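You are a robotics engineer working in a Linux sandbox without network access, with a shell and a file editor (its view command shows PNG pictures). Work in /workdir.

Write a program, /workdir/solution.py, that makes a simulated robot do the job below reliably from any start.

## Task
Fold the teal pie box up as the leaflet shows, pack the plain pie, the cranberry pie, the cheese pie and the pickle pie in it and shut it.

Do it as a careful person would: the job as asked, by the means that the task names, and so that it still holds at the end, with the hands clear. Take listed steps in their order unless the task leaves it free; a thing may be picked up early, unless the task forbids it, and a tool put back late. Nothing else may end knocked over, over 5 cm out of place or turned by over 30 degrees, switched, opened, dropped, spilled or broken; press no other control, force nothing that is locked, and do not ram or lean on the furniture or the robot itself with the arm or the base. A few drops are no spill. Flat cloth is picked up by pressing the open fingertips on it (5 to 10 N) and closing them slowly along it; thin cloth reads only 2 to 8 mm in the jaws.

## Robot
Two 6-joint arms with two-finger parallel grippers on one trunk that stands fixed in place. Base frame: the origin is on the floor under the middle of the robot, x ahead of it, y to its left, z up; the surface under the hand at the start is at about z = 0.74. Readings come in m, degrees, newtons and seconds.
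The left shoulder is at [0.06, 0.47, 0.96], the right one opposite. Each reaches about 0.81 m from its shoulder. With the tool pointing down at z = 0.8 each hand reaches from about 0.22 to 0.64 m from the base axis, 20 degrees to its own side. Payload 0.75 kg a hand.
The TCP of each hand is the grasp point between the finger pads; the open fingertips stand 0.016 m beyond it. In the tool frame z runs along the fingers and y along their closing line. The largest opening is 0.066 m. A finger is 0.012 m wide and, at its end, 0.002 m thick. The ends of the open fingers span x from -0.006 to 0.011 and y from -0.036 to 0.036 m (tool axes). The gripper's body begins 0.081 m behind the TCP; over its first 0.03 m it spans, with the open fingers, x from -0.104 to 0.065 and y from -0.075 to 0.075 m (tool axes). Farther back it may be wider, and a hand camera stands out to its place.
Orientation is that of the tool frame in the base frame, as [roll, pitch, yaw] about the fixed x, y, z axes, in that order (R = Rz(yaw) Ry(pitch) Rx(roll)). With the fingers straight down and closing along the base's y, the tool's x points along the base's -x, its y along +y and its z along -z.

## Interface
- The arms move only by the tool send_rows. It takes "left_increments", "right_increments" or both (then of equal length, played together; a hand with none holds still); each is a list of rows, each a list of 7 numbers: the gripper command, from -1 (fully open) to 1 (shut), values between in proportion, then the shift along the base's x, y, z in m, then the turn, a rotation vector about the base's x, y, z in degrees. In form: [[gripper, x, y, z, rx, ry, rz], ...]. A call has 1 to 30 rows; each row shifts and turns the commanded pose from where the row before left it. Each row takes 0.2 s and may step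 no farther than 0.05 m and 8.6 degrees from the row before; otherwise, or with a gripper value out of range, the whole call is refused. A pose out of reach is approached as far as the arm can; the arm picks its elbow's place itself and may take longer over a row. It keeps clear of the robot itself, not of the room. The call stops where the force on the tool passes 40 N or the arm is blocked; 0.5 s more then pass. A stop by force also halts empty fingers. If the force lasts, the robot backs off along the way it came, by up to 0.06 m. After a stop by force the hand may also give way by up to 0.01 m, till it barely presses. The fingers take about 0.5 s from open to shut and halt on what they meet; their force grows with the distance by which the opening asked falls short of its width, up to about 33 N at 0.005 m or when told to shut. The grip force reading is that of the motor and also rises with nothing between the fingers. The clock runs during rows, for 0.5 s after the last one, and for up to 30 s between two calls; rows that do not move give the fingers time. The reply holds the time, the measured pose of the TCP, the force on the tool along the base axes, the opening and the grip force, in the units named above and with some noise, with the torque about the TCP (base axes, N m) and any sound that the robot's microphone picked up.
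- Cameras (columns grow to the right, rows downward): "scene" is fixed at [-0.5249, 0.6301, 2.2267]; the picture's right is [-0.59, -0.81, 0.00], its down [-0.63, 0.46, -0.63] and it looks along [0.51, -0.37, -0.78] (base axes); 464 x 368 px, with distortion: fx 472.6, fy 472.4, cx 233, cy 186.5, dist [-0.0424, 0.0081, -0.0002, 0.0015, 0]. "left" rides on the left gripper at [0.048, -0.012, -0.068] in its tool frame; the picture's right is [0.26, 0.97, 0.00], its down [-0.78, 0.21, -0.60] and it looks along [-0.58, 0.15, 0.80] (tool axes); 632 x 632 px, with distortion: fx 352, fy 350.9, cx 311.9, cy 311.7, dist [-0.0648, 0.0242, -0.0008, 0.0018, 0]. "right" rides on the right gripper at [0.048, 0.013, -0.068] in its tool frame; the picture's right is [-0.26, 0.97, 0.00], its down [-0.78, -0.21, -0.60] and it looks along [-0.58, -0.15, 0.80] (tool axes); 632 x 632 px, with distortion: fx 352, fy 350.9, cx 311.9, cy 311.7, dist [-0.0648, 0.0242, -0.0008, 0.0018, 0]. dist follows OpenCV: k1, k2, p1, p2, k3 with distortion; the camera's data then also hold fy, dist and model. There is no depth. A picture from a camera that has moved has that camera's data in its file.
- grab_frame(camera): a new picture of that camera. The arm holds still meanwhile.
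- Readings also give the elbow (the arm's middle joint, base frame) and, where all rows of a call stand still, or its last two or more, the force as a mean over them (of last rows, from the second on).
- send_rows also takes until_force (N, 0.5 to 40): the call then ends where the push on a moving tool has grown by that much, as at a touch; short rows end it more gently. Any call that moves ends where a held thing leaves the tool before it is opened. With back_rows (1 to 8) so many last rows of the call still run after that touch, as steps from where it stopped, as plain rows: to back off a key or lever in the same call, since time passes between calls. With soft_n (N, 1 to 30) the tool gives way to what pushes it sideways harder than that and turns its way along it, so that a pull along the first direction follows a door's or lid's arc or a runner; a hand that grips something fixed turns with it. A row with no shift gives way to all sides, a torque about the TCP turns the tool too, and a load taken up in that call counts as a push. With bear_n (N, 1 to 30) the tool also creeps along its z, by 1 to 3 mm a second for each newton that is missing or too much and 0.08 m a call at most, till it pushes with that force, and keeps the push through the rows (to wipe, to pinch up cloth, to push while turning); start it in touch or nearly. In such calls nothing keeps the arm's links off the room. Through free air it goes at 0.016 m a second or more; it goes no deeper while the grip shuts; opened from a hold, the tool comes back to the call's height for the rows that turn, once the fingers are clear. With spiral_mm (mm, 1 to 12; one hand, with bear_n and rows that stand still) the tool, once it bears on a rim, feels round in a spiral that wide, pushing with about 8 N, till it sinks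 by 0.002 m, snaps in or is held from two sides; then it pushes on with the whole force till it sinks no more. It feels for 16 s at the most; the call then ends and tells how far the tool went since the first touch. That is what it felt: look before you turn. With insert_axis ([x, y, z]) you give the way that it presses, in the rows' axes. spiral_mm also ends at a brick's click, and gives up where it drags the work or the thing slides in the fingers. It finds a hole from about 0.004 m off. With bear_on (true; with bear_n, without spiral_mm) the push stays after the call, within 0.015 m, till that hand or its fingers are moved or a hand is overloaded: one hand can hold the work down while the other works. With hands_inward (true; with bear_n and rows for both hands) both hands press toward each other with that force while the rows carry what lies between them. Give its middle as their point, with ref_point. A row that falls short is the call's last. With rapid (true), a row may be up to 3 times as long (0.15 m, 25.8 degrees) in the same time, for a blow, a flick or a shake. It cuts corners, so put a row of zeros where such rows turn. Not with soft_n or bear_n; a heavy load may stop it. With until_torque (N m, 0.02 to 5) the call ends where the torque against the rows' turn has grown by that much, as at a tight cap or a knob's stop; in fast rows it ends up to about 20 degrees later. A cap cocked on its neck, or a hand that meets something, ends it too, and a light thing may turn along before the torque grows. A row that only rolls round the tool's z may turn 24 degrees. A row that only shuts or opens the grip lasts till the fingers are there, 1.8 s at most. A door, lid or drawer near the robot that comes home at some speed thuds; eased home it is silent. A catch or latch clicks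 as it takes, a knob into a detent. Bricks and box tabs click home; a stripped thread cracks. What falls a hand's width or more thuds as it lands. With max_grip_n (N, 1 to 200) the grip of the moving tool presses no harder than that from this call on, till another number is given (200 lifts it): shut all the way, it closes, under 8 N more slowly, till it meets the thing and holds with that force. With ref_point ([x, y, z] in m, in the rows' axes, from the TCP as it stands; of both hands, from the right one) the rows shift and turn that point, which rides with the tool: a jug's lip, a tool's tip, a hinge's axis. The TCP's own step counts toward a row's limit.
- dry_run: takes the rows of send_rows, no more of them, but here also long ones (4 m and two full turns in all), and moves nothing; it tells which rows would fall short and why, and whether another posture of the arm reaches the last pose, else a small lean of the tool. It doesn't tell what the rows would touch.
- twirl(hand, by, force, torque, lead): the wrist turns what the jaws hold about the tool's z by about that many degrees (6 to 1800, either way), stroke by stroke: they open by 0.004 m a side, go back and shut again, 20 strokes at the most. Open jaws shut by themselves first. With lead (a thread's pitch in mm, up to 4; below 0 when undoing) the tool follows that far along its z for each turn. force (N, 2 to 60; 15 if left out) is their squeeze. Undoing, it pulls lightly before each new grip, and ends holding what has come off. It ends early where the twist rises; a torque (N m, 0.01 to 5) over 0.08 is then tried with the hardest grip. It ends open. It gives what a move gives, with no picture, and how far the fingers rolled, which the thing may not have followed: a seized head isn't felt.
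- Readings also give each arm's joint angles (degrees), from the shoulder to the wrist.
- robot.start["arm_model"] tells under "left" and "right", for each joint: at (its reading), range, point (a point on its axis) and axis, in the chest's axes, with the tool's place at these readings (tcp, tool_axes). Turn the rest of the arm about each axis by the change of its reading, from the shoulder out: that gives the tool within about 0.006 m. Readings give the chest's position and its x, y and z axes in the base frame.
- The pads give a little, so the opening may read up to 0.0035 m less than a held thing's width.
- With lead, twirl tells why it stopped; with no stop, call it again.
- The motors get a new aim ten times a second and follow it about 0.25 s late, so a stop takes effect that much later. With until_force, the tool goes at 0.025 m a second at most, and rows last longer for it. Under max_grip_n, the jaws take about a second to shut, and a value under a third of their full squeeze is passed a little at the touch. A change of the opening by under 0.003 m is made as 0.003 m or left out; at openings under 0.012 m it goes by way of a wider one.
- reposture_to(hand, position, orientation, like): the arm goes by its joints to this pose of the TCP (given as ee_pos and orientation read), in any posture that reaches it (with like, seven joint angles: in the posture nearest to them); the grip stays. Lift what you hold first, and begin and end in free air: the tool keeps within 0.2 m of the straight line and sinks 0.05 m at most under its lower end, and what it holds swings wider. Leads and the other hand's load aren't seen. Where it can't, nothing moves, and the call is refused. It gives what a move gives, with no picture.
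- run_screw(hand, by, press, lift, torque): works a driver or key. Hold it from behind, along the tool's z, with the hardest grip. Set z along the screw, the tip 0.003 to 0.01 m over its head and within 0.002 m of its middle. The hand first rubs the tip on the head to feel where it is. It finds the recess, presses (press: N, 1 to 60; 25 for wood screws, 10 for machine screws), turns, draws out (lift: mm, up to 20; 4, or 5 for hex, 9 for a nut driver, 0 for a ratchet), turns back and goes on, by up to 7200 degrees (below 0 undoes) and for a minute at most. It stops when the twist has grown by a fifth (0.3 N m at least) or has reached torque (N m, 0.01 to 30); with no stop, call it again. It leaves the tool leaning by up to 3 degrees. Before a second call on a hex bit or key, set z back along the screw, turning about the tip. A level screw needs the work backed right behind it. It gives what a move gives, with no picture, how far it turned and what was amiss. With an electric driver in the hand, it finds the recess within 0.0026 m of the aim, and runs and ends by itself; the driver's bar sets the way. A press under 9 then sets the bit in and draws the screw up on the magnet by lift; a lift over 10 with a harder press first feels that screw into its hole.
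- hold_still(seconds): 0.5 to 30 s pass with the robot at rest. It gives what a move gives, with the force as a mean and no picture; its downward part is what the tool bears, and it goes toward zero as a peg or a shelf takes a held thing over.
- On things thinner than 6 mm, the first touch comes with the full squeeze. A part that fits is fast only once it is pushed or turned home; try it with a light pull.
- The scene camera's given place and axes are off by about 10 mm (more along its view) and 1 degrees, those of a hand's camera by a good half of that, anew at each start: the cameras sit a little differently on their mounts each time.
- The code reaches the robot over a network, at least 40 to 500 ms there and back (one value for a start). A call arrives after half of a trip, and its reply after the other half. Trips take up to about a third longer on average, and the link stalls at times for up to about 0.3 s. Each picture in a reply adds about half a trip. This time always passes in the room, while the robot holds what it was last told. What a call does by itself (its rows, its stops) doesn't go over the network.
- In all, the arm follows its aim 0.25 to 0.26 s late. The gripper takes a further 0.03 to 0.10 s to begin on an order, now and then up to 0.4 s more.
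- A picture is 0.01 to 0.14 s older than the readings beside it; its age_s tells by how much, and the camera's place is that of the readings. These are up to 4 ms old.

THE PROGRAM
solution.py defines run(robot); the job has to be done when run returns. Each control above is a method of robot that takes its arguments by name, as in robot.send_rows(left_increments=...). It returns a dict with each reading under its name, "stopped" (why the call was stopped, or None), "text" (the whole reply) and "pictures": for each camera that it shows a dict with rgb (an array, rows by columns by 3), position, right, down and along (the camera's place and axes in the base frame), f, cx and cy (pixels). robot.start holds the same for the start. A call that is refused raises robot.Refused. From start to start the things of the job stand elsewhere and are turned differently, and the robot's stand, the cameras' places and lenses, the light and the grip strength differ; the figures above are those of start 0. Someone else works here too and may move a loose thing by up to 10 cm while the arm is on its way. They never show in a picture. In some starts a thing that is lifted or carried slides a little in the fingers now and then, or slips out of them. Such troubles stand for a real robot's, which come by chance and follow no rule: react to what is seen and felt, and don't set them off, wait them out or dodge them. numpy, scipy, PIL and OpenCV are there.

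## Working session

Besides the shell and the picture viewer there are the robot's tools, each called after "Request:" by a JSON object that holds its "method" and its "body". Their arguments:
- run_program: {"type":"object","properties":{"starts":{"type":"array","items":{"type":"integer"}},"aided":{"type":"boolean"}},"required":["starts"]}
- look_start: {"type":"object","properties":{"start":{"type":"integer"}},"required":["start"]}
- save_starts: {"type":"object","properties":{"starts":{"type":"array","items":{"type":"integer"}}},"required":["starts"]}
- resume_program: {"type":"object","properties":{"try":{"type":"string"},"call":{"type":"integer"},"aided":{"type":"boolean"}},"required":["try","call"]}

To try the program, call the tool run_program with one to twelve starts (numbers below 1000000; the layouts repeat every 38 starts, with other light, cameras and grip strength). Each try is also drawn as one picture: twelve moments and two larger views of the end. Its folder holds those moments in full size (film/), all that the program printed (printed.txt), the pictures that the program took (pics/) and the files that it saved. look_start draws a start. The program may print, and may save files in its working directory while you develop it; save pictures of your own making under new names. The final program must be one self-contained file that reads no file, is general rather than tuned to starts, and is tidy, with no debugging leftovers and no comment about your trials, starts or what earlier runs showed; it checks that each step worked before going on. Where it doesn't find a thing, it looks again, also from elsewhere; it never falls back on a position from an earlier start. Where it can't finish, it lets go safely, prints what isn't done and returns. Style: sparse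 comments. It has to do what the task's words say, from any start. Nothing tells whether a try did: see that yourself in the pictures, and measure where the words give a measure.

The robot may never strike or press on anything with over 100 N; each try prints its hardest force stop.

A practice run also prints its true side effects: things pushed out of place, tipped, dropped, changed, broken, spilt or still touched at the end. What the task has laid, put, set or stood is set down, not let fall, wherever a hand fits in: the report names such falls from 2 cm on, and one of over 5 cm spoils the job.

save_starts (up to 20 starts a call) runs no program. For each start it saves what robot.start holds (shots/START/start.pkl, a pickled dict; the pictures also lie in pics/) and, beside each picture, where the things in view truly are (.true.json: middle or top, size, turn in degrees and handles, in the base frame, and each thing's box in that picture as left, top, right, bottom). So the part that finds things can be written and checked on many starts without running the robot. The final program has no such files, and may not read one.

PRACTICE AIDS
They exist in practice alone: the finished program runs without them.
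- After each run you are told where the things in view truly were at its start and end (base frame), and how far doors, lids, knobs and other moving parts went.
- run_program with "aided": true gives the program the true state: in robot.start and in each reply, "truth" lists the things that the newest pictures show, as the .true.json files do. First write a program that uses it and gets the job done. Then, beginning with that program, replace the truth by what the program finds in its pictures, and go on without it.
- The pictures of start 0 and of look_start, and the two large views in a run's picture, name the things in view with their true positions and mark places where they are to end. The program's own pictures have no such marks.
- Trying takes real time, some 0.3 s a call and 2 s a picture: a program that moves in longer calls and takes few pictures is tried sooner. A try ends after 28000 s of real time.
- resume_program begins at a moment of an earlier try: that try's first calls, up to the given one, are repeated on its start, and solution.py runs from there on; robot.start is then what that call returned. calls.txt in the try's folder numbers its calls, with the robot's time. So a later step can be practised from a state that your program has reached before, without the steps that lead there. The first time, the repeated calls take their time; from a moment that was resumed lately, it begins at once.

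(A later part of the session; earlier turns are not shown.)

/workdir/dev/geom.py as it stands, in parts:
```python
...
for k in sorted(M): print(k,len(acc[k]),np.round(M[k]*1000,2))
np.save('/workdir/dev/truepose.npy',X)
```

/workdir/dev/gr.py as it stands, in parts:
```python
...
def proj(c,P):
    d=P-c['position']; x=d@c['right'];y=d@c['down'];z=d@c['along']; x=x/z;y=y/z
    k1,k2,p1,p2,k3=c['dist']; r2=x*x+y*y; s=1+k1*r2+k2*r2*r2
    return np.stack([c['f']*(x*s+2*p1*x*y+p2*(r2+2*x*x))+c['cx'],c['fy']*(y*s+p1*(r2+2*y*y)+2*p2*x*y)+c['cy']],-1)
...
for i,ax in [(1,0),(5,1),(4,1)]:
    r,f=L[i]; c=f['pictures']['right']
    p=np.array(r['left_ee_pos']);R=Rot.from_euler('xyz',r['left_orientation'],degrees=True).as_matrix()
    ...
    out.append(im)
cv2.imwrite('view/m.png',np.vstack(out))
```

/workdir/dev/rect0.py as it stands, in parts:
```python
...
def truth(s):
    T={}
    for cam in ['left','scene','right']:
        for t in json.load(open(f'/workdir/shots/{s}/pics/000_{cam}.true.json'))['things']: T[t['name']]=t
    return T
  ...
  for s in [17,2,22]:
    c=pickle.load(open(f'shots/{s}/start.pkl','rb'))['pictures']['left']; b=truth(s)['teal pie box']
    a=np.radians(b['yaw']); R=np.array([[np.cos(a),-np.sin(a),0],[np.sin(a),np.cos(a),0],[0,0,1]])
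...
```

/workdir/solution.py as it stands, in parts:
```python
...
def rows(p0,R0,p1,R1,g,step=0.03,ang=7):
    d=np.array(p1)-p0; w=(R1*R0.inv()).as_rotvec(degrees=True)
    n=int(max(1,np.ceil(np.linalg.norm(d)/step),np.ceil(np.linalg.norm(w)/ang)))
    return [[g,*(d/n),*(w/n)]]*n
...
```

```bash
cd /workdir; cat > dev/calib_outline.py <<'E'
import pickle, numpy as np, cv2, sys
from scipy.spatial.transform import Rotation as Rot
from scipy.ndimage import map_coordinates
sys.path.insert(0,'dev'); from rect0 import proj
X=np.load('dev/truepose.npy')
H=np.array([(0,-185.5),(25,-185.5),(27,-188),(57,-188),(59,-185.5),(80,-185.5),(82,-137),(86.5,-137),(86.5,-100),(86.5,-90),(88.5,-90),(88.5,-145.4),(120,-145.4),(130,-127),(130,-90),(131.9,-90),(131.9,90),(130,90),(130,120),(120,138.9),(88.5,138.9),(88.5,90),(86.5,90),(86.5,136.4),(82,136.4),(82,142),(95,149),(107,163),(117,183),(117,290),(82,303),(82,309.6),(76,309.6),(63,346.1),(0,346.1)],float)
def full(H): return np.vstack([H,(H*[-1,1])[::-1][1:-1]])
def camfrom(c,R,p): 
    d=dict(c); d['position']=p; d['right'],d['down'],d['along']=R.T; return d
def teal(rgb):
    f=rgb.astype(np.float32); return ((f[...,1]+f[...,2])/2-f[...,0])/(f.mean(-1)+15)
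out=[];acc=0;wsum=0
yy,xx=np.meshgrid(np.arange(-200,360,0.25),np.arange(-140,140.01,0.25))
stack=[]
for s in range(38):
    c=pickle.load(open(f'shots/{s}/start.pkl','rb'))['pictures']['left']
    Rb=Rot.from_euler('z',X[s,2]).as_matrix(); R=Rb.T@np.stack([c['right'],c['down'],c['along']],1); R=Rot.from_matrix(R).as_matrix(); p=Rb.T@(c['position']-[X[s,0],X[s,1],0.7428])*1000
    R0,p0=R.copy(),p.copy()
    T=cv2.GaussianBlur(teal(c['rgb']),(0,0),0.8); G=cv2.GaussianBlur(c['rgb'][...,0].astype(np.float32),(0,0),0.5)
    F=full(H); P=[];N=[]
    for a,b in zip(F,np.roll(F,-1,0)):
        L=np.linalg.norm(b-a)
        if L<15: continue
        n=np.array([b[1]-a[1],a[0]-b[0],0])/L
        for t in np.arange(3,L-2.9,3): P.append([*(a+(b-a)*t/L),0]);N.append(n)
    P=np.array(P);N=np.array(N)
    for rng in [50,50,35,25,15,10,6,4,3,3]:
        cam=camfrom(c,R,p); Q=P.copy(); Q[((p-P)*N).sum(1)>0,2]=-2.7
        u=proj(cam,Q); tg=proj(cam,Q+np.cross([0,0,1],N))-u; n=np.stack([tg[:,1],-tg[:,0]],1); n/=np.linalg.norm(n,axis=1)[:,None]; n*=np.sign(((proj(cam,Q+N)-u)*n).sum(1))[:,None]
        k=np.arange(-rng-5,rng+5.1,0.5); S=u[:,None]+n[:,None]*k[None,:,None]
        g=map_coordinates(G,[S[...,1],S[...,0]],order=1,cval=0);t=map_coordinates(T,[S[...,1],S[...,0]],order=1,cval=0)
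        d=g[:,11:-9]-g[:,9:-11]; ok=(t[:,:-20]>0.3)&(t[:,18:-2]<0.15)&(g[:,18:-2]>90); sc=d*ok
        j=sc.argmax(1); good=(sc.max(1)>15)&(j>0)&(j<sc.shape[1]-1); j=np.clip(j,1,sc.shape[1]-2); ii=np.arange(len(j))
        a,b,cc=d[ii,j-1],d[ii,j],d[ii,j+1]; e=k[10:-10][j]+0.5*np.clip(0.5*(a-cc)/(a-2*b+cc-1e-9),-1,1)
        J=np.zeros((len(P),6))
        for i in range(6):
            dv=np.zeros(6);dv[i]=1; J[:,i]=((proj(camfrom(c,Rot.from_rotvec(dv[:3]*1e-3).as_matrix()@R,p+dv[3:]*0.1),Q)-u)*n).sum(1)*(1e3 if i<3 else 10)
        w=good/(1+(e/(rng*0.3))**2); Wp=np.diag([1/0.05]*3+[1/10]*3)**2*(rng/3)**2*4
        x0=np.r_[Rot.from_matrix(R@R0.T).as_rotvec(),p-p0]
        dx=np.linalg.solve(J.T@(J*w[:,None])+Wp,J.T@(w*e)-Wp@x0); R=Rot.from_rotvec(dx[:3]).as_matrix()@R; p=p+dx[3:]
    print(s,good.sum(),np.round(np.median(abs(e[good])),2),np.round(np.degrees(x0[:3]),1),np.round(x0[3:],1))
    if good.sum()<150 or np.median(abs(e[good]))>0.8: continue
    cam=camfrom(c,R,p); m=proj(cam,np.stack([xx,yy,0*xx],-1)).astype(np.float32)
    im=cv2.remap(c['rgb'],m[...,0],m[...,1],cv2.INTER_CUBIC).astype(np.float32)
    v=(im[...,1]>55).astype(np.uint8); v=cv2.morphologyEx(v,cv2.MORPH_CLOSE,np.ones((17,17))); v=cv2.erode(v,np.ones((15,15)))
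    tm=teal(im)>0.3; im*=130/np.median(im[...,1][tm])
    w=v/(((xx-p[0])**2+(yy-p[1])**2+p[2]**2)/1e5)**3
    acc=acc+im*w[...,None]; wsum=wsum+w
acc=acc+acc[::-1];wsum=wsum+wsum[::-1]
im=np.clip(acc/(wsum[...,None]+1e-9),0,255).astype(np.uint8)[560:,:,::-1].copy()
cv2.imwrite('dev/blank_avg.png',im)
def tile(y0,y1):
    t=cv2.resize(im[:,int((y0+200)*4):int((y1+200)*4)],None,fx=2,fy=2,interpolation=cv2.INTER_CUBIC)
    for y in range(y0,y1,10): cv2.line(t,((y-y0)*8,0),((y-y0)*8,2000),(0,200,255),1); cv2.putText(t,str(y),((y-y0)*8+2,14),0,0.5,(0,0,255),1)
    for x in range(0,141,10): cv2.line(t,(0,x*8),(3000,x*8),(0,200,255),1); cv2.putText(t,str(x),(2,x*8-2),0,0.5,(0,0,255),1)
    return t
cv2.imwrite('view/m.png',tile(-200,-70)); cv2.imwrite('view/m2.png',np.hstack([tile(80,200),tile(280,360)])[450:])
E
python3 dev/calib_outline.py
```

```text
0 331 0.32 [1.1 1.5 0.8] [ 2.7  4.  -0.1]
1 366 0.4 [ 1.6 -3.6  0.3] [  0.8  -0.4 -12.1]
2 340 0.39 [-1.8  1.   0.3] [ 8.8  4.1 -1. ]
3 357 0.33 [-0.1 -0.7 -1.6] [-4.5 -0.2  4.1]
4 371 0.48 [-6.   1.4 -1.2] [-0.3 11.4  9.1]
5 358 0.35 [0.4 2.6 0.7] [3.9 8.2 2.5]
6 362 0.46 [-1.8 -0.6 -5.8] [ 0.3 10.3  0.6]
7 235 0.24 [-0.7 -1.3  1.5] [-10.    5.3   3.3]
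8 191 0.39 [-0.5  1.6  4.3] [-4.6 -3.6 11.7]
9 386 0.39 [1.  1.2 1.2] [ 9.3 15.4 -4.7]
10 260 0.27 [-0.5  0.1  3.5] [ 0.5 -4.5  5. ]
11 192 0.48 [ 2.  -1.  -1.6] [-1.7  9.3 -9.4]
12 394 0.35 [-1.7 -4.4  4.5] [ -6.4   0.6 -13. ]
13 214 0.27 [-2.1  0.9  2.2] [-5.   3.7  6.2]
14 292 0.51 [ 0.1 -1.6  1.1] [-1.4  0.7 -2.7]
15 370 0.5 [-0.2 -1.7  1. ] [ 6.1 -0.5 -1.7]
16 416 0.5 [-2.4  0.9  4.4] [1.9 3.9 1.5]
17 375 0.36 [ 3.5 -3.6 -2.1] [-1.7  1.8  4.2]
18 301 0.36 [ 0.3  3.5 -0.5] [9.9 9.5 4.5]
19 353 0.32 [ 0.3 -0.9  3.1] [3.2 1.9 1.4]
20 374 0.4 [-2.7  2.5  2.2] [2.5 4.2 9.8]
21 310 0.34 [ 1.1 -0.2 -0.2] [ 4.4  7.7 -4.9]
22 330 0.53 [ 0.4 -2.3 -0.5] [11.2 -4.1 11.2]
23 260 0.43 [ 2.  -0.1 -3.6] [ 1.9  6.2 -4.9]
24 259 0.39 [ 1.8  1.6 -2.2] [-0.2 13.8  2. ]
25 330 0.6 [ 1.6  1.  -3.9] [ 7.4  3.1 10.1]
26 375 0.48 [-4.5  3.9 -4.2] [ 8.8 -2.5 -3.1]
27 330 0.42 [ 2.6 -3.3 -0.9] [ 1.3 -0.4 -1.1]
28 337 0.31 [ 0.9 -0.9  0. ] [0.3 7.7 6. ]
29 336 0.37 [ 0.2  1.3 -1.7] [  8.3  10.  -13.4]
30 335 0.61 [-2.6 -2.2 -2.2] [-8.5 -5.2 10.4]
31 293 0.37 [-2.3 -2.   1.6] [-4.6 -4.1 -7.1]
32 181 0.39 [-1.8 -0.8  0.6] [-7.  -4.9  0.4]
33 295 0.25 [-0.2 -0.1  4.3] [ 3.1 -4.6  5.1]
34 212 0.52 [0.6 0.8 2.9] [-8.3 -1.9  4. ]
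35 290 0.34 [-2.3 -2.1 -0.2] [-17.4   0.9   4.2]
36 286 0.36 [-1.7  0.4 -1.4] [-5.6  8.1 -3. ]
37 363 0.45 [-2.5  0.4 -0.7] [ 1.2  2.9 -8.5]
```

View /workdir/view/m.png

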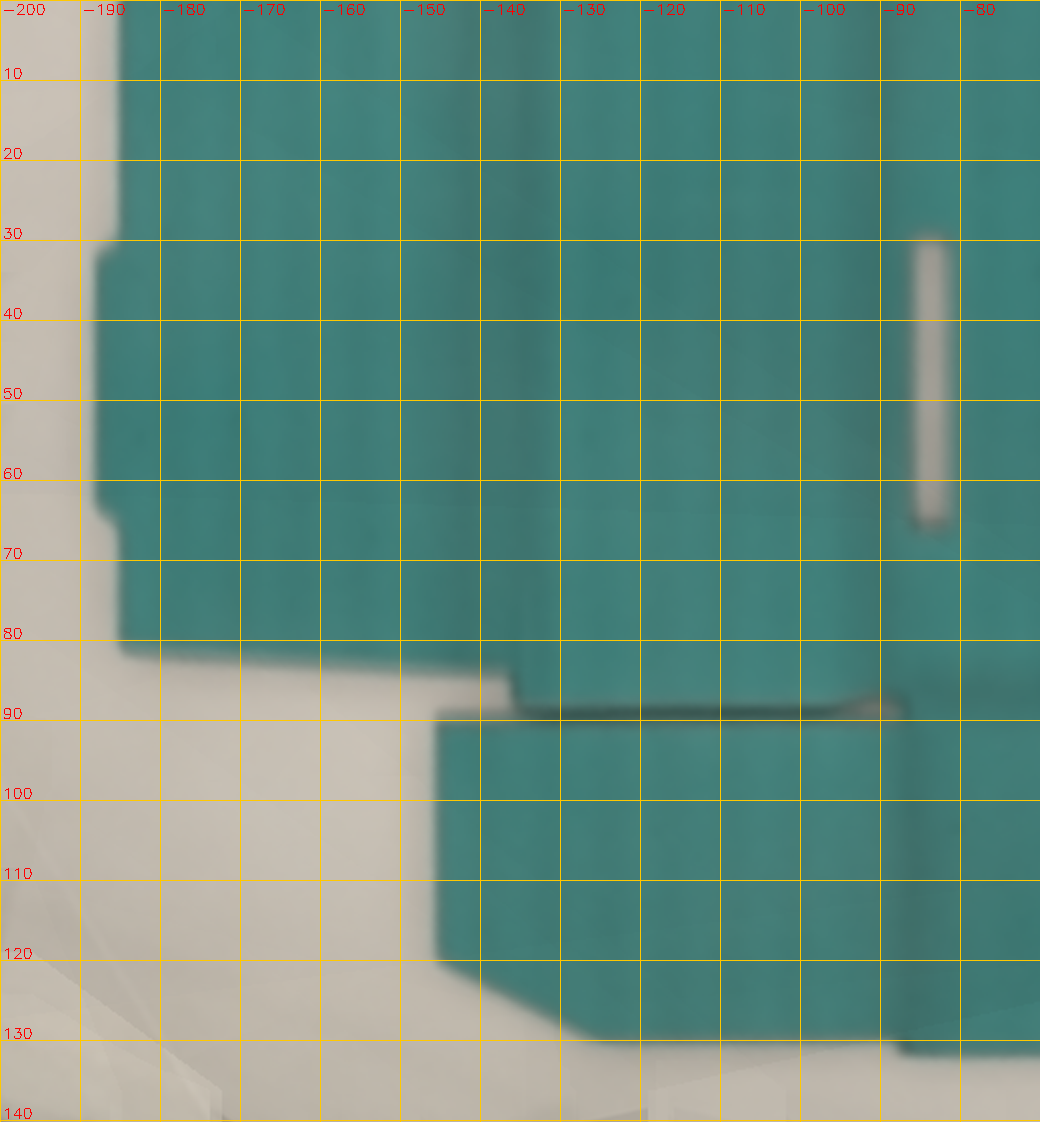

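View /workdir/view/m2.png

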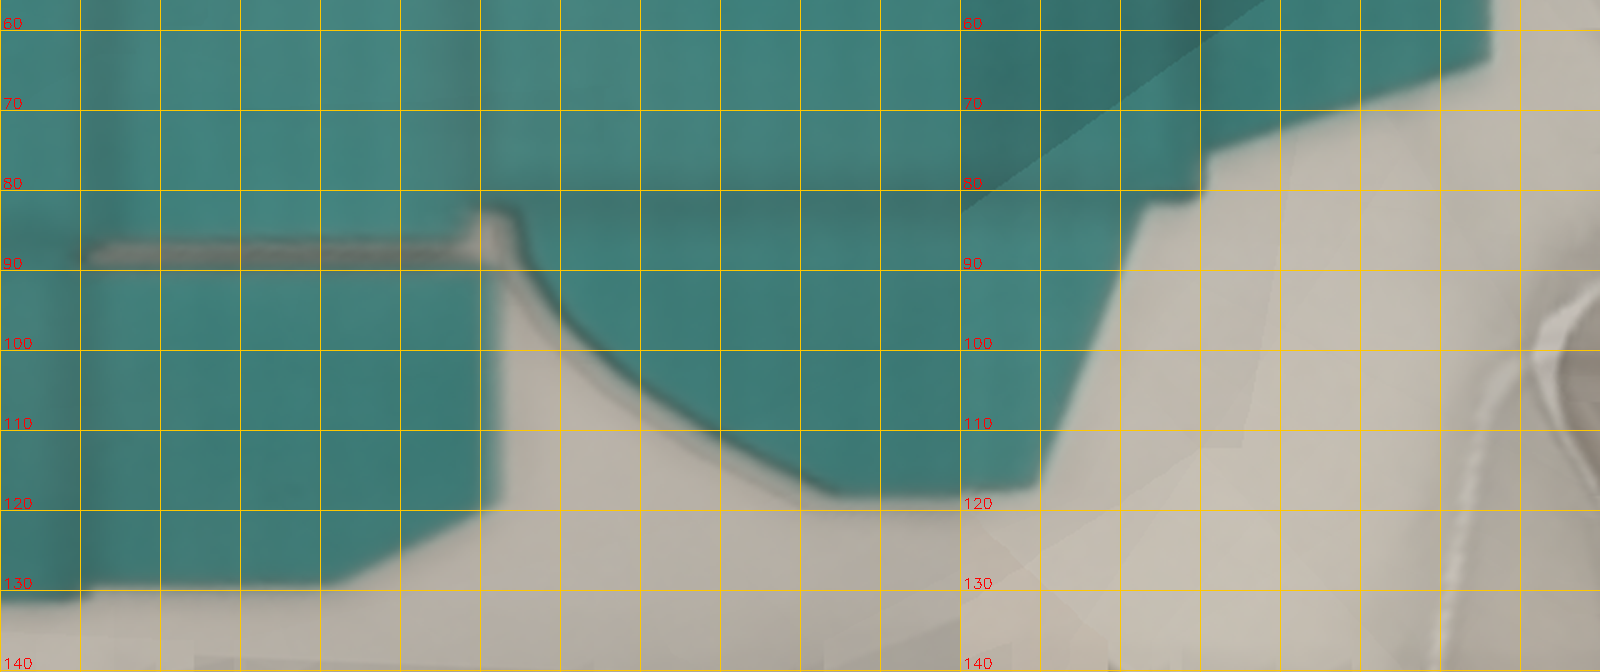

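```bash
cd /workdir; python3 - <<'E'
import re
s=open('dev/calib_outline.py').read()
s=re.sub(r"H=np.array\(.*\n","H=np.array([(0,-185.3),(30,-185.3),(31.5,-188),(64,-188),(65.5,-185.3),(82,-185.3),(84.8,-136.7),(88.3,-136.7),(88.3,-100),(86.5,-90),(89.7,-88.3),(89.7,-145.6),(120,-145.6),(130,-126),(130,-88.3),(132,-88.3),(132,88.3),(130,88.3),(130,121.5),(120,141.3),(89.7,141.3),(89.7,88.3),(86.5,90),(86.5,136.4),(82,136.4),(82,143.5),(96,149),(105,159),(118.5,183),(118.5,290),(82,303),(82,309.6),(76,309.6),(64,346.3),(0,346.3)],float)\nEE=[]\n",s,1)
s=s.replace("P=[];N=[]","P=[];N=[];ID=[]").replace("for a,b in zip(F,np.roll(F,-1,0)):","for ie,(a,b) in enumerate(zip(F,np.roll(F,-1,0))):").replace("N.append(n)","N.append(n);ID.append((min(ie,len(F)-1-ie),(t/L>0.5)^(ie>=len(F)//2)))")
s=s.replace("    cam=camfrom(c,R,p); m=proj","    mm=((proj(cam,Q+N)-u)*n).sum(1); EE+=[(*ID[i],e[i]/mm[i],mm[i],Q[i,2]<0) for i in np.where(good&(abs(e)<2))[0]]\n    cam=camfrom(c,R,p); m=proj").replace("    print(s,good","    if 0: print(s,good")
s+='''
EE=np.array(EE,float)
for i in np.unique(EE[:,0]).astype(int):
    print(H[i],H[i+1],[ (int(m.sum()),round(float(np.median(EE[m,2])),2)) for m in [(EE[:,0]==i)&(EE[:,1]==0),(EE[:,0]==i)&(EE[:,1]==1),(EE[:,0]==i)&(EE[:,4]==0),(EE[:,0]==i)&(EE[:,4]==1)] if m.sum()])
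g=im[:,:,1].astype(float)
pr=cv2.GaussianBlur(g[:100].mean(0)[None],(0,0),4)[0]
for y in (-91.5,91.5,136.4,309.6): k=int((y+200)*4); print(y,(np.argmin(pr[k-24:k+24])-24)/4)
'''
open('dev/calib_outline.py','w').write(s)
E
python3 dev/calib_outline.py
```

```text
[   0.  -185.3] [  30.  -185.3] [(270, 0.08), (271, 0.06), (505, 0.08), (36, -0.07)]
[  31.5 -188. ] [  64. -188.] [(255, 0.34), (244, 0.29), (481, 0.33), (18, 0.15)]
[  65.5 -185.3] [  82.  -185.3] [(102, -0.04), (101, -0.08), (187, -0.05), (16, -0.08)]
[  82.  -185.3] [  84.8 -136.7] [(407, -0.46), (431, -0.31), (513, -0.48), (325, -0.25)]
[ 89.7 -88.3] [  89.7 -145.6] [(8, -0.81), (132, -0.77), (79, -0.79), (61, -0.77)]
[  89.7 -145.6] [ 120.  -145.6] [(263, -0.04), (257, -0.11), (466, -0.07), (54, -0.05)]
[ 120.  -145.6] [ 130. -126.] [(158, 0.16), (161, 0.07), (277, 0.14), (42, -0.11)]
[ 130. -126.] [130.  -88.3] [(327, 0.21), (341, 0.12), (497, 0.14), (171, 0.24)]
[132.  -88.3] [132.   88.3] [(1814, -0.06), (1853, -0.26), (2766, -0.15), (901, -0.13)]
[130.   88.3] [130.  121.5] [(311, -0.29), (306, -0.28), (474, -0.3), (143, -0.24)]
[130.  121.5] [120.  141.3] [(180, -0.12), (177, -0.12), (333, -0.12), (24, -0.06)]
[120.  141.3] [ 89.7 141.3] [(258, 0.45), (277, 0.46), (499, 0.47), (36, 0.12)]
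[ 89.7 141.3] [89.7 88.3] [(108, -0.4), (106, -0.44), (125, -0.45), (89, -0.34)]
[86.5 90. ] [ 86.5 136.4] [(99, 0.02), (73, 0.17), (115, 0.0), (57, 0.4)]
[ 82.  143.5] [ 96. 149.] [(106, 0.0), (96, -0.11), (20, 0.31), (182, -0.09)]
[105. 159.] [118.5 183. ] [(224, -0.05), (213, 0.0), (201, -0.06), (236, 0.0)]
[118.5 183. ] [118.5 290. ] [(792, 0.35), (580, 0.16), (921, 0.23), (451, 0.35)]
[118.5 290. ] [ 82. 303.] [(147, -0.5), (150, -0.1), (297, -0.27)]
[ 76.  309.6] [ 64.  346.3] [(158, 0.9), (145, 1.02), (270, 0.94), (33, 1.08)]
[ 64.  346.3] [  0.  346.3] [(242, -0.07), (259, -0.06), (501, -0.07)]
-91.5 1.25
91.5 1.75
136.4 2.0
309.6 -0.5<stdin>:3: DeprecationWarning: 'count' is passed as positional argument
```

```bash
cd /workdir
python3 - <<'E'
import pickle, numpy as np
from scipy.spatial.transform import Rotation as Rot
np.set_printoptions(precision=2,suppress=True,linewidth=150)
def fk(m,q):
    R=np.eye(3);t=np.zeros(3)
    for i in [0,1,3,4,5,6]:
        a=np.array(m['axis'][i]);a/=np.linalg.norm(a);p=np.array(m['point'][i])*1000
        Ri=Rot.from_rotvec(a*np.radians(q[i]-m['at'][i])).as_matrix()
        t=t+R@(p-Ri@p);R=R@Ri
    return R@np.array(m['tcp'])*1000+t+[0,0,960],R@np.array(m['tool_axes']).T
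for h in ('left','right'):
  for s in (0,3,7):
    m=pickle.load(open(f'shots/{s}/start.pkl','rb'))['arm_model'][h]
    # zero pose
    R=np.eye(3);t=np.zeros(3);out=[]
    for i in [0,1,3,4,5,6]:
        a=np.array(m['axis'][i]);a/=np.linalg.norm(a);p=np.array(m['point'][i])*1000
        out.append(np.r_[R@p+t,R@a])
        Ri=Rot.from_rotvec(a*np.radians(-m['at'][i])).as_matrix()
        t=t+R@(p-Ri@p);R=R@Ri
    if s==0: print(h);print(np.array(out))
    print(*fk(m,np.zeros(7))[0],fk(m,np.zeros(7))[1].ravel())
m=pickle.load(open(f'shots/3/start.pkl','rb'))['arm_model']
for r,f in pickle.load(open('runs/005_start3/log.pkl','rb'))[::2]:
    for h in ('left','right'):
        p,R=fk(m[h],r[h+'_joint angles']); print(p-np.array(r[h+'_ee_pos'])*1000,(Rot.from_matrix(R)*Rot.from_euler('xyz',r[h+'_orientation'],degrees=True).inv()).as_rotvec(degrees=True),end=' ')
    print()
for s in range(4):
    d=pickle.load(open(f'shots/{s}/start.pkl','rb'))
    for h in ('left','right'):
        c=d['pictures'][h];R=Rot.from_euler('xyz',d[h+'_orientation'],degrees=True).as_matrix()
        print(h,(c['position']-d[h+'_ee_pos'])@R*1000,np.round(c['right']@R*100,1),np.round(c['along']@R*100,1),c['f'],c['cx'],c['cy'],c['rgb'].shape)
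E
```

```text
left
[[ 60.   470.   -48.     0.     0.    -1.  ]
 [ 60.   470.     0.    -0.     1.     0.  ]
 [119.52 470.05 299.99  -0.     1.     0.  ]
 [119.46 469.97 500.02   0.    -0.    -1.  ]
 [119.49 470.02 600.07  -0.     1.     0.  ]
 [119.54 469.98 704.78   0.     0.    -1.  ]]
119.38365316325348 469.9534460492809 1759.7951209421085 [ 1.  0. -0. -0.  1. -0.  0.  0.  1.]
119.52791697653879 470.06211733397964 1759.6653698023251 [ 1.  0. -0. -0.  1. -0.  0. -0.  1.]
119.48620086502791 470.0334748533052 1759.7380909218823 [ 1.  0. -0. -0.  1. -0.  0. -0.  1.]
right
[[  60.   -470.    -48.1     0.      0.      1.  ]
 [  60.   -470.      0.      0.      1.      0.  ]
 [ 119.6  -469.97  300.04    0.      1.     -0.  ]
 [ 119.61 -470.01  500.03    0.     -0.      1.  ]
 [ 119.72 -470.04  600.05   -0.      1.      0.  ]
 [ 119.76 -470.05  704.76    0.     -0.      1.  ]]
119.72279629692537 -470.0417451389271 1759.766200218407 [ 1. -0. -0.  0.  1. -0.  0.  0.  1.]
119.49342270245268 -469.9962607163318 1759.6930065906295 [ 1. -0. -0.  0.  1.  0.  0. -0.  1.]
119.59916564925885 -470.0298681968079 1759.6781834891688 [ 1. -0. -0.  0.  1.  0.  0. -0.  1.]
[ 0.47  0.1  -0.31] [ 0.03 -0.03  0.07] [-0.02  0.13 -0.36] [-0.08 -0.02 -0.  ] 
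[0.05 0.07 0.07] [-0.01  0.07  0.01] [-0.22  0.28  0.11] [ 0.04 -0.03  0.06] 
[0.42 0.18 0.37] [-0.01  0.02 -0.03] [-0.05  0.37  0.08] [ 0.12 -0.1   0.06] 
[ 0.41  0.29 -0.1 ] [ 0.03 -0.07 -0.01] [-0.05  0.22 -0.01] [ 0.04 -0.04  0.08] 
left [ 45.82 -11.89 -67.68] [25.8 96.6 -0.1] [-57.6  15.4  80.2] 352.0 311.9 311.7 (632, 632, 3)
right [ 46.9   12.31 -67.22] [-25.3  96.7  -0.1] [-57.6 -15.   80.3] 352.0 311.9 311.7 (632, 632, 3)
left [ 46.93 -13.8  -67.61] [25.6 96.7  0.1] [-57.6  15.2  80.3] 352.0 311.9 311.7 (632, 632, 3)
right [ 47.5   12.31 -67.31] [-25.5  96.7   0.1] [-57.5 -15.3  80.4] 352.0 311.9 311.7 (632, 632, 3)
left [ 48.25 -11.72 -67.65] [25.6 96.7 -0. ] [-57.8  15.3  80.1] 352.0 311.9 311.7 (632, 632, 3)
right [ 47.34  13.03 -67.34] [-25.6  96.7   0.1] [-57.7 -15.3  80.2] 352.0 311.9 311.7 (632, 632, 3)
left [ 45.9  -12.98 -67.39] [25.5 96.7 -0.1] [-57.7  15.3  80.3] 352.0 311.9 311.7 (632, 632, 3)
right [ 47.51  12.35 -67.47] [-25.6  96.7   0.2] [-57.7 -15.4  80.2] 352.0 311.9 311.7 (632, 632, 3)
```

```bash
cd /workdir; mkdir -p src dev/exp; cat > src/10_geometry.py <<'E'
"""Folds the teal pie box, packs the four pies and shuts the lid.

Lengths are in mm and angles in degrees unless a name says otherwise. Poses are 4x4 matrices.
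The box frame has its origin on the table under the middle of the floor panel and y towards the lid.
"""
import cv2
import numpy as np
from scipy.ndimage import map_coordinates
from scipy.spatial.transform import Rotation

TABLE = 740.0
HANDS = ("left", "right")
X, Y, Z = np.eye(3)


class Trouble(Exception):
    """A step did not work and could not be mended."""


def vec(*a):
    return np.array(a, float)


def unit(v):
    v = np.asarray(v, float)
    return v / (np.linalg.norm(v, axis=-1, keepdims=True) + 1e-12)


def sin(a):
    return np.sin(np.radians(a))


def cos(a):
    return np.cos(np.radians(a))


def atan(y, x):
    return np.degrees(np.arctan2(y, x))


def wrap(a):
    return (a + 180.0) % 360.0 - 180.0


def rot(v):
    return cv2.Rodrigues(np.radians(np.asarray(v, float)))[0]


def rotvec(R):
    return Rotation.from_matrix(R[:3, :3]).as_rotvec(degrees=True)


def pose(p=(0, 0, 0), R=np.eye(3)):
    T = np.eye(4)
    T[:3, :3], T[:3, 3] = R, p
    return T


def inv(T):
    return pose(-T[:3, :3].T @ T[:3, 3], T[:3, :3].T)


def apply(T, p):
    return np.asarray(p, float) @ T[:3, :3].T + T[:3, 3]


def about(point, v):
    R = rot(v)
    return pose(point - R @ point, R)


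def nudge(d):
    return pose(d[:3], rot(d[3:]))


def blend(A, B, t):
    return pose(A[:3, 3] * (1 - t) + B[:3, 3] * t, rot(rotvec(B[:3, :3] @ A[:3, :3].T) * t) @ A[:3, :3])


def aim(along, x_hint):
    """The tool orientation whose fingers point along a direction, with its x as near as can be to x_hint."""
    z = unit(along)
    y = unit(np.cross(z, x_hint))
    return np.stack([np.cross(y, z), y, z], 1)


def slant(heading, tilt):
    return vec(sin(tilt) * cos(heading), sin(tilt) * sin(heading), -cos(tilt))


# ---------------------------------------------------------------- arm kinematics

SHOULDER = {"left": vec(60, 470, 960), "right": vec(60, -470, 960)}
JOINT_SIGN = {"left": vec(-1, 1, 1, -1, 1, -1), "right": np.ones(6)}
JOINT_LOW, JOINT_HIGH = vec(-175, -104, 2, -175, -105, -175), vec(175, 70, 178, 175, 126, 175)
JOINT_AXES = (Z, Y, Y, Z, Y, Z)
LINKS = (vec(0, 0, 0), vec(0, 0, 0), vec(59.55, 0, 300), vec(0, 0, 200), vec(0, 0, 100), vec(0, 0, 104.7))
FLANGE_TO_TCP = 95.0
UPPER_ARM, FOREARM, WRIST_TO_TCP = float(np.hypot(59.55, 300)), 300.0, 199.7


def chain(hand, q):
    """The frames of the six joints and of the TCP."""
    T, frames = pose(SHOULDER[hand]), []
    for link, axis, angle in zip(LINKS, JOINT_AXES, q):
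        T = T @ pose(link, rot(axis * angle))
        frames.append(T)
    return frames + [T @ pose(Z * FLANGE_TO_TCP)]


def forward(hand, q):
    return chain(hand, q)[-1]


def jacobian(hand, q):
    """TCP shift (mm) and turn (rad) for each joint's turn (rad)."""
    frames = chain(hand, q)
    axes = np.array([T[:3, :3] @ a for T, a in zip(frames, JOINT_AXES)])
    arms = frames[-1][:3, 3] - np.array([T[:3, 3] for T in frames[:6]])
    return np.vstack([np.cross(axes, arms).T, axes.T])


def inverse(hand, T, near=None):
    """Joint angles for a TCP pose, limits not applied; with near, the wrist posture closest to it."""
    w = T[:3, 3] - WRIST_TO_TCP * T[:3, 2] - SHOULDER[hand]
    d = min(np.linalg.norm(w), UPPER_ARM + FOREARM - 1e-6)
    bend = np.degrees(np.arccos(np.clip((d * d - UPPER_ARM ** 2 - FOREARM ** 2) / (2 * UPPER_ARM * FOREARM), -1, 1)))
    offset = atan(59.55, 300)
    q1 = atan(w[1], w[0])
    q2 = atan(np.hypot(w[0], w[1]), w[2]) - atan(FOREARM * sin(bend), UPPER_ARM + FOREARM * cos(bend)) - offset
    q3 = bend + offset
    W = (rot(Z * q1) @ rot(Y * (q2 + q3))).T @ T[:3, :3]
    q = vec(q1, q2, q3, atan(W[1, 2], W[0, 2]), atan(np.hypot(W[0, 2], W[1, 2]), W[2, 2]), atan(W[2, 1], -W[2, 0]))
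    if near is None:
        return q
    options = [near + wrap(o - near) for o in (q, q * [1, 1, 1, 1, -1, 1] + [0, 0, 0, 180, 0, 180])]
    return min(options, key=lambda o: np.abs(o - near).sum())


def joint_margin(q):
    """Degrees left before a joint limit or the stretched elbow."""
    return min((q - JOINT_LOW).min(), (JOINT_HIGH - q).min(), q[2] - 24.0)
E
cat > dev/build.py <<'E'
import sys, glob
parts=[open(f).read() for f in sorted(glob.glob('/workdir/src/*.py'))]
if len(sys.argv)>1:
    parts.append(open('/workdir/dev/devlog.py').read()); parts.append(open(f'/workdir/dev/exp/{sys.argv[1]}.py').read())
open('/workdir/solution.py','w').write('\n\n'.join(p.rstrip('\n')+'\n' for p in parts))
compile(open('/workdir/solution.py').read(),'solution.py','exec')
E
cat > dev/lib.py <<'E'
import glob as _g, pickle, json, sys, os
for _f in sorted(_g.glob('/workdir/src/*.py')): exec(compile(open(_f).read(),_f,'exec'))
np.set_printoptions(precision=2,suppress=True,linewidth=170)
def lastrun(k=-1): return sorted(_g.glob('/workdir/runs/*'),key=lambda s:int(os.path.basename(s).split('_')[0]))[k]
def rundir(n): return _g.glob(f'/workdir/runs/{int(n):03d}_*')[0]
def loadlog(d):
    out=[]
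    with open(d+'/log.pkl','rb') as f:
        while True:
            try: out.append(pickle.load(f))
            except EOFError: break
    for e in out:
        for c in e['reply'].get('pictures',{}).values():
            if c['rgb'].ndim==1: c['rgb']=cv2.imdecode(c['rgb'],1)
    return out
def truth_of(s):
    T={}
    for cam in ['left','scene','right']:
        for t in json.load(open(f'/workdir/shots/{s}/pics/000_{cam}.true.json'))['things']: T[t['name']]=t
    return T
E
cat > dev/devlog.py <<'E'
import pickle as _pk
np.set_printoptions(precision=1, suppress=True, linewidth=200)
class Logged:
    def __init__(s, robot):
        s.robot, s.start, s.Refused, s.f, s.n, s.truth, s.note = robot, robot.start, robot.Refused, open('log.pkl', 'wb'), 0, {}, None
        s.put('start', {}, robot.start)
    def put(s, name, kw, r):
        for t in r.get('truth', []) or []: s.truth[t['name'].replace('teal pie box ', '')] = dict(t, n=s.n)
        r = dict(r); r['pictures'] = {k: dict(c, rgb=cv2.imencode('.png', c['rgb'])[1].ravel()) for k, c in r.get('pictures', {}).items()}
        _pk.dump(dict(name=name, kw=kw, reply=r, n=s.n, note=s.note() if s.note else None), s.f); s.f.flush()
    def __getattr__(s, name):
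        def call(**kw):
            r = getattr(s.robot, name)(**kw); s.n += 1; s.put(name, kw, r); return r
        return call
E
cat > dev/exp/calib.py <<'E'
def run(robot):
    robot=Logged(robot); r=robot.start
    rng=np.random.default_rng(int(r['left_ee_pos'][0]*1e4))
    def rd(r,h): return pose(np.array(r[h+'_ee_pos'])*1000,Rotation.from_euler('xyz',r[h+'_orientation'],degrees=True).as_matrix())
    cmd={h:rd(r,h) for h in HANDS}; Q={h:inverse(h,cmd[h]) for h in HANDS}
    robot.note=lambda:{h:cmd[h].copy() for h in HANDS}
    b=robot.truth['teal pie box']; c=np.array(b['centre'])*1000
    def go(h,q):
        n=int(np.abs(q-Q[h]).max()/4)+2; rows=[]; prev=cmd[h]
        for k in range(1,n+1):
            T=forward(h,Q[h]+(q-Q[h])*k/n); rows.append([-1,*(T[:3,3]-prev[:3,3])/1000,*rotvec(T[:3,:3]@prev[:3,:3].T)]); prev=T
        cmd[h]=prev;Q[h]=q
        for k in range(0,n,30): r=robot.send_rows(**{h+'_increments':rows[k:k+30]})
        if r['stopped'] or 'reach' in r['text']: print(r['text'])
        return r
    park={'left':vec(0,0,90,0,70,0),'right':vec(0,0,90,0,70,0)}
    for h in HANDS: go(h,park[h])
    for h in HANDS:
        for i in range(16):
            while True:
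                hd=rng.uniform(-180,180);tl=rng.uniform(0,50)
                R=aim(slant(hd,tl),vec(cos(a:=rng.uniform(-180,180)),sin(a),0))
                tgt=c+[rng.uniform(-40,40),rng.uniform(-50,50),0]; v=R@unit(vec(-0.3,0,0.95))
                if v[2]>-0.6: continue
                T=pose(tgt-v*rng.uniform(170,260)-R@vec(48,0,-68),R); q=inverse(h,T)
                if joint_margin(q)<8 or abs(q[5])>150 or abs(q[3])>80 or q[4]<20 or T[2,3]<825 or T[0,3]<290 or T[0,3]>c[0]+60: continue
                if all((P:=apply(forward(h,Q[h]+(q-Q[h])*t),[[0,0,16],[-104,0,-90],[65,0,-70],[0,75,-81],[0,-75,-81]]))[:,2].min()>790 and (P[:,0]-0.6*(P[:,2]-740)).max()<c[0]+110 and not ((P[:,0]<230)&(P[:,2]<930)).any() for t in np.linspace(0,1,8)): break
            r=go(h,q); print(h,q,np.delete(r[h+'_joint angles'],2)*JOINT_SIGN[h]-q)
            robot.grab_frame(camera=h)
        go(h,park[h])
E
python3 dev/build.py calib; python3 - <<'E'
exec(open('/workdir/dev/lib.py').read())
d=pickle.load(open('shots/0/start.pkl','rb'))
for h in HANDS:
    q=np.delete(d[h+'_joint angles'],2)*JOINT_SIGN[h]; T=forward(h,q); print(q,inverse(h,T),T[:3,3],d[h+'_ee_pos'])
E
```

```text
[-63.2  34.9  38.8  -0.1 107.3 -62.9] [-63.2  34.9  38.8  -0.1 107.3 -62.9] [ 287.37   19.15 1056.5 ] [0.2873, 0.0191, 1.0568]
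[ 16.5  -1.2 103.7  -0.1  78.3  16.4] [ 16.5  -1.2 103.7  -0.1  78.3  16.4] [ 389.31 -372.81  996.57] [0.3894, -0.3729, 0.9963]
```

Request:
{"method": "run_program", "body": {"starts": [18], "aided": true}}

```text
start 18: the program ran to its end; ended at 260 s after 83 calls; force stops 0; side effects: none; picture: runs/006_start18/film.png
truly, at the start (base frame, m): teal pie box middle [0.41, 0.076, 0.741], turned -2.0 degrees; plain pie middle [0.463, -0.286, 0.76], turned 26.0 degrees; teal pie box inside top [0.41, 0.077, 0.743], turned -2.0 degrees; cranberry pie middle [0.542, -0.248, 0.76], turned 66.0 degrees; cheese pie middle [0.425, -0.207, 0.76], turned 106.0 degrees; pickle pie middle [0.504, -0.169, 0.76], turned 146.0 degrees; pie tray middle [0.484, -0.227, 0.744], turned 26.0 degrees; teal pie box left side middle [0.301, 0.079, 0.741], turned to 0.0 degrees (shut 90.0, open 0.0); teal pie box inner wall middle [0.406, -0.09, 0.741], turned to 0.0 degrees (shut 90.0, open 0.0); teal pie box wall top middle [0.406, -0.064, 0.741], turned to -0.0 degrees (shut 90.0, open 0.0); teal pie box left front ear middle [0.298, -0.038, 0.741], turned to -0.0 degrees (shut 90.0, open 0.0); teal pie box left back ear middle [0.305, 0.192, 0.741], turned to 0.0 degrees (shut 90.0, open 0.0); teal pie box front wall middle [0.407, -0.039, 0.741], turned to -0.0 degrees (shut 90.0, open 0.0); teal pie box right front ear middle [0.516, -0.044, 0.741], turned to -0.0 degrees (shut 90.0, open 0.0); teal pie box back wall middle [0.414, 0.19, 0.741], turned to -0.0 degrees (shut 90.0, open 0.0); teal pie box right side middle [0.519, 0.073, 0.741], turned to 0.0 degrees (shut 90.0, open 0.0)
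truly, at the end (base frame, m): teal pie box middle [0.41, 0.076, 0.741], turned -2.0 degrees; plain pie middle [0.463, -0.286, 0.76], turned 26.0 degrees; teal pie box inside top [0.41, 0.077, 0.743], turned -2.0 degrees; cranberry pie middle [0.542, -0.248, 0.76], turned 66.0 degrees; cheese pie middle [0.425, -0.207, 0.76], turned 106.0 degrees; pickle pie middle [0.504, -0.169, 0.76], turned 146.0 degrees; teal pie box lid flap middle [0.42, 0.403, 0.741], turned to 0.0 degrees (shut 90.0, open 0.0); teal pie box right lid wing middle [0.516, 0.299, 0.741], turned to 0.0 degrees (shut 90.0, open 0.0); teal pie box lid middle [0.417, 0.299, 0.741], turned to 0.0 degrees (shut 90.0, open 0.0); teal pie box left lid wing middle [0.317, 0.305, 0.741], turned to 0.0 degrees (shut 90.0, open 0.0); pie tray middle [0.484, -0.227, 0.744], turned 26.0 degrees; teal pie box right back ear middle [0.522, 0.186, 0.741], turned to 0.0 degrees (shut 90.0, open 0.0); teal pie box back wall middle [0.414, 0.19, 0.741], turned to -0.0 degrees (shut 90.0, open 0.0)
truly, parts that move: teal pie box left side turns from 90 (shut) to 0 (open) degrees: 0 at the start, 0 to 0 on the way, 0 at the end; teal pie box inner wall turns from 90 (shut) to 0 (open) degrees: 0 at the start, 0 to 0 on the way, 0 at the end; teal pie box wall top turns from 90 (shut) to 0 (open) degrees: -0 at the start, -0 to -0 on the way, -0 at the end; teal pie box left front ear turns from 90 (shut) to 0 (open) degrees: -0 at the start, -0 to -0 on the way, -0 at the end; teal pie box left back ear turns from 90 (shut) to 0 (open) degrees: 0 at the start, 0 to 0 on the way, 0 at the end; teal pie box front wall turns from 90 (shut) to 0 (open) degrees: -0 at the start, -0 to -0 on the way, -0 at the end;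 teal pie box right front ear turns from 90 (shut) to 0 (open) degrees: -0 at the start, -0 to -0 on the way, -0 at the end; teal pie box back wall turns from 90 (shut) to 0 (open) degrees: -0 at the start, -0 to -0 on the way, -0 at the end
left [ -32.8   38.2   63.6  -18.5   78.9 -135.3] [-0.2 -0.7  1.   1.5  0.1 -0.5]
left [ -27.7   18.9  121.1  -66.1   36.5 -103. ] [-0.7 -0.2  0.   3.5 -0.2 -3.7]
left [-38.9  13.2 121.5 -44.   24.8 -79.2] [-0.4 -0.2  0.5  2.9 -0.2 -3.7]
left [-46.3  45.   47.9  -0.6  90.7 107. ] [ 0.3  1.8 -3.3 -0.3  3.8 -0. ]
left [-50.2  33.2  79.9   8.3  63.6 -34.2] [ 0.5  0.8  0.3 -0.8  0.3  1. ]
left [-66.6  42.   69.7  33.4  74.2  47. ] [ 0.4 -0.3 -0.3 -1.6  1.5  1.1]
left [-23.2  31.8  88.5 -36.4  63.6 -11.7] [ 0.1  0.3  1.2 -0.4 -0.2  0.6]
left [-44.5  32.5  80.7   2.8  55.7 138.2] [ 0.1  0.3 -1.1  0.4  3.  -0.3]
left [-52.7  43.2  58.9   2.9  89.3 -88.4] [-0.  -1.4  2.   0.5 -0.9  0.2]
left [-57.6  50.2  45.7   7.3  86.2 -86.4] [-0.  -1.3  2.3  0.2 -0.6 -0.3]
left [ -36.3   11.8  113.3  -24.8   36.1 -146. ] [-0.8  0.1 -0.3  3.6  1.4 -3.4]
left [-49.5  37.2  75.7   2.5  65.5 -91.1] [-0.1 -1.7  2.5  0.3 -1.3 -0.7]
left [ -60.3   45.2   56.1   17.2   86.6 -136.2] [-0.1 -0.8  1.2  0.5 -0.1  0.2]
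left [-69.4  49.2  53.8  29.5  85.5  -1.2] [ 0.4 -1.   1.1 -1.4  0.   0.3]
left [-28.   15.  127.1 -70.8  31.9  42.1] [ 0.3  0.4  0.2 -0.2  1.  -0.1]
left [-22.6  38.1  80.1 -37.3  81.2 -12.6] [ 0.3 -1.2  1.6 -0.8 -0.2  0.1]
right [  48.    35.8   84.6   28.6   36.3 -132.9] [-0.4  0.2 -0.3 -0.5  2.5  0.3]
right [ 72.   36.4  84.2 -45.1  40.4 131.9] [ 0.2 -0.2  0.7 -0.5  0.7  0.2]
right [  52.5   54.5   34.     3.8   82.4 -127.4] [ 0.   3.1 -6.1  0.1  4.9  0.3]
right [58.  57.  40.3 -2.6 77.9 -4.7] [-0.4 -0.   1.2  0.8 -0.5 -0.9]
right [ 63.1  50.7  50.5 -11.1  72.6 -81.1] [-0.4  2.8 -2.2  1.3  2.3 -0.9]
right [ 42.5  29.4  85.6  26.4  50.  -95.7] [-0.4  1.8 -1.   0.2  1.9 -0.2]
right [ 53.8  43.8  53.4   8.   69.8 104.7] [ 0.2  0.2  0.1 -1.1  0.6  0.6]
right [ 56.1  41.   61.5  -7.7  63.6 -24. ] [-0.6  1.6 -0.3  1.4  0.4 -0.8]
right [ 68.1  40.   68.4 -19.6  50.1 102.2] [ 0.2  1.4 -0.1 -1.2  0.7  0.9]
right [ 66.3  47.9  56.5 -19.3  67.7  63.7] [ 0.3 -0.6  1.9 -0.6 -1.3  0.7]
right [ 38.4  42.   75.5  43.9  51.7 -16.2] [ 0.3  1.2  0.9  0.3 -0.8  0.2]
right [ 68.9  45.5  59.8 -24.6  72.1 -39.6] [-0.4 -0.3  0.7  1.6  0.  -0.9]
right [56.8 50.4 53.1 -2.3 64.8 14.8] [-0.  -0.4  1.2  0.4 -0.4 -0.7]
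right [ 68.3  59.7  39.2 -30.1  65.2 -60.4] [-0.5  1.1 -1.9  2.1  1.7 -1.7]
right [ 61.3  47.8  57.5 -14.2  56.6  27.4] [ 0.   1.5  0.6  0.2 -0.6 -0.6]
right [54.8 53.3 32.7 10.9 86.5 86.1] [ 0.6  0.7 -0.7 -1.4  0.3  0.5]
```

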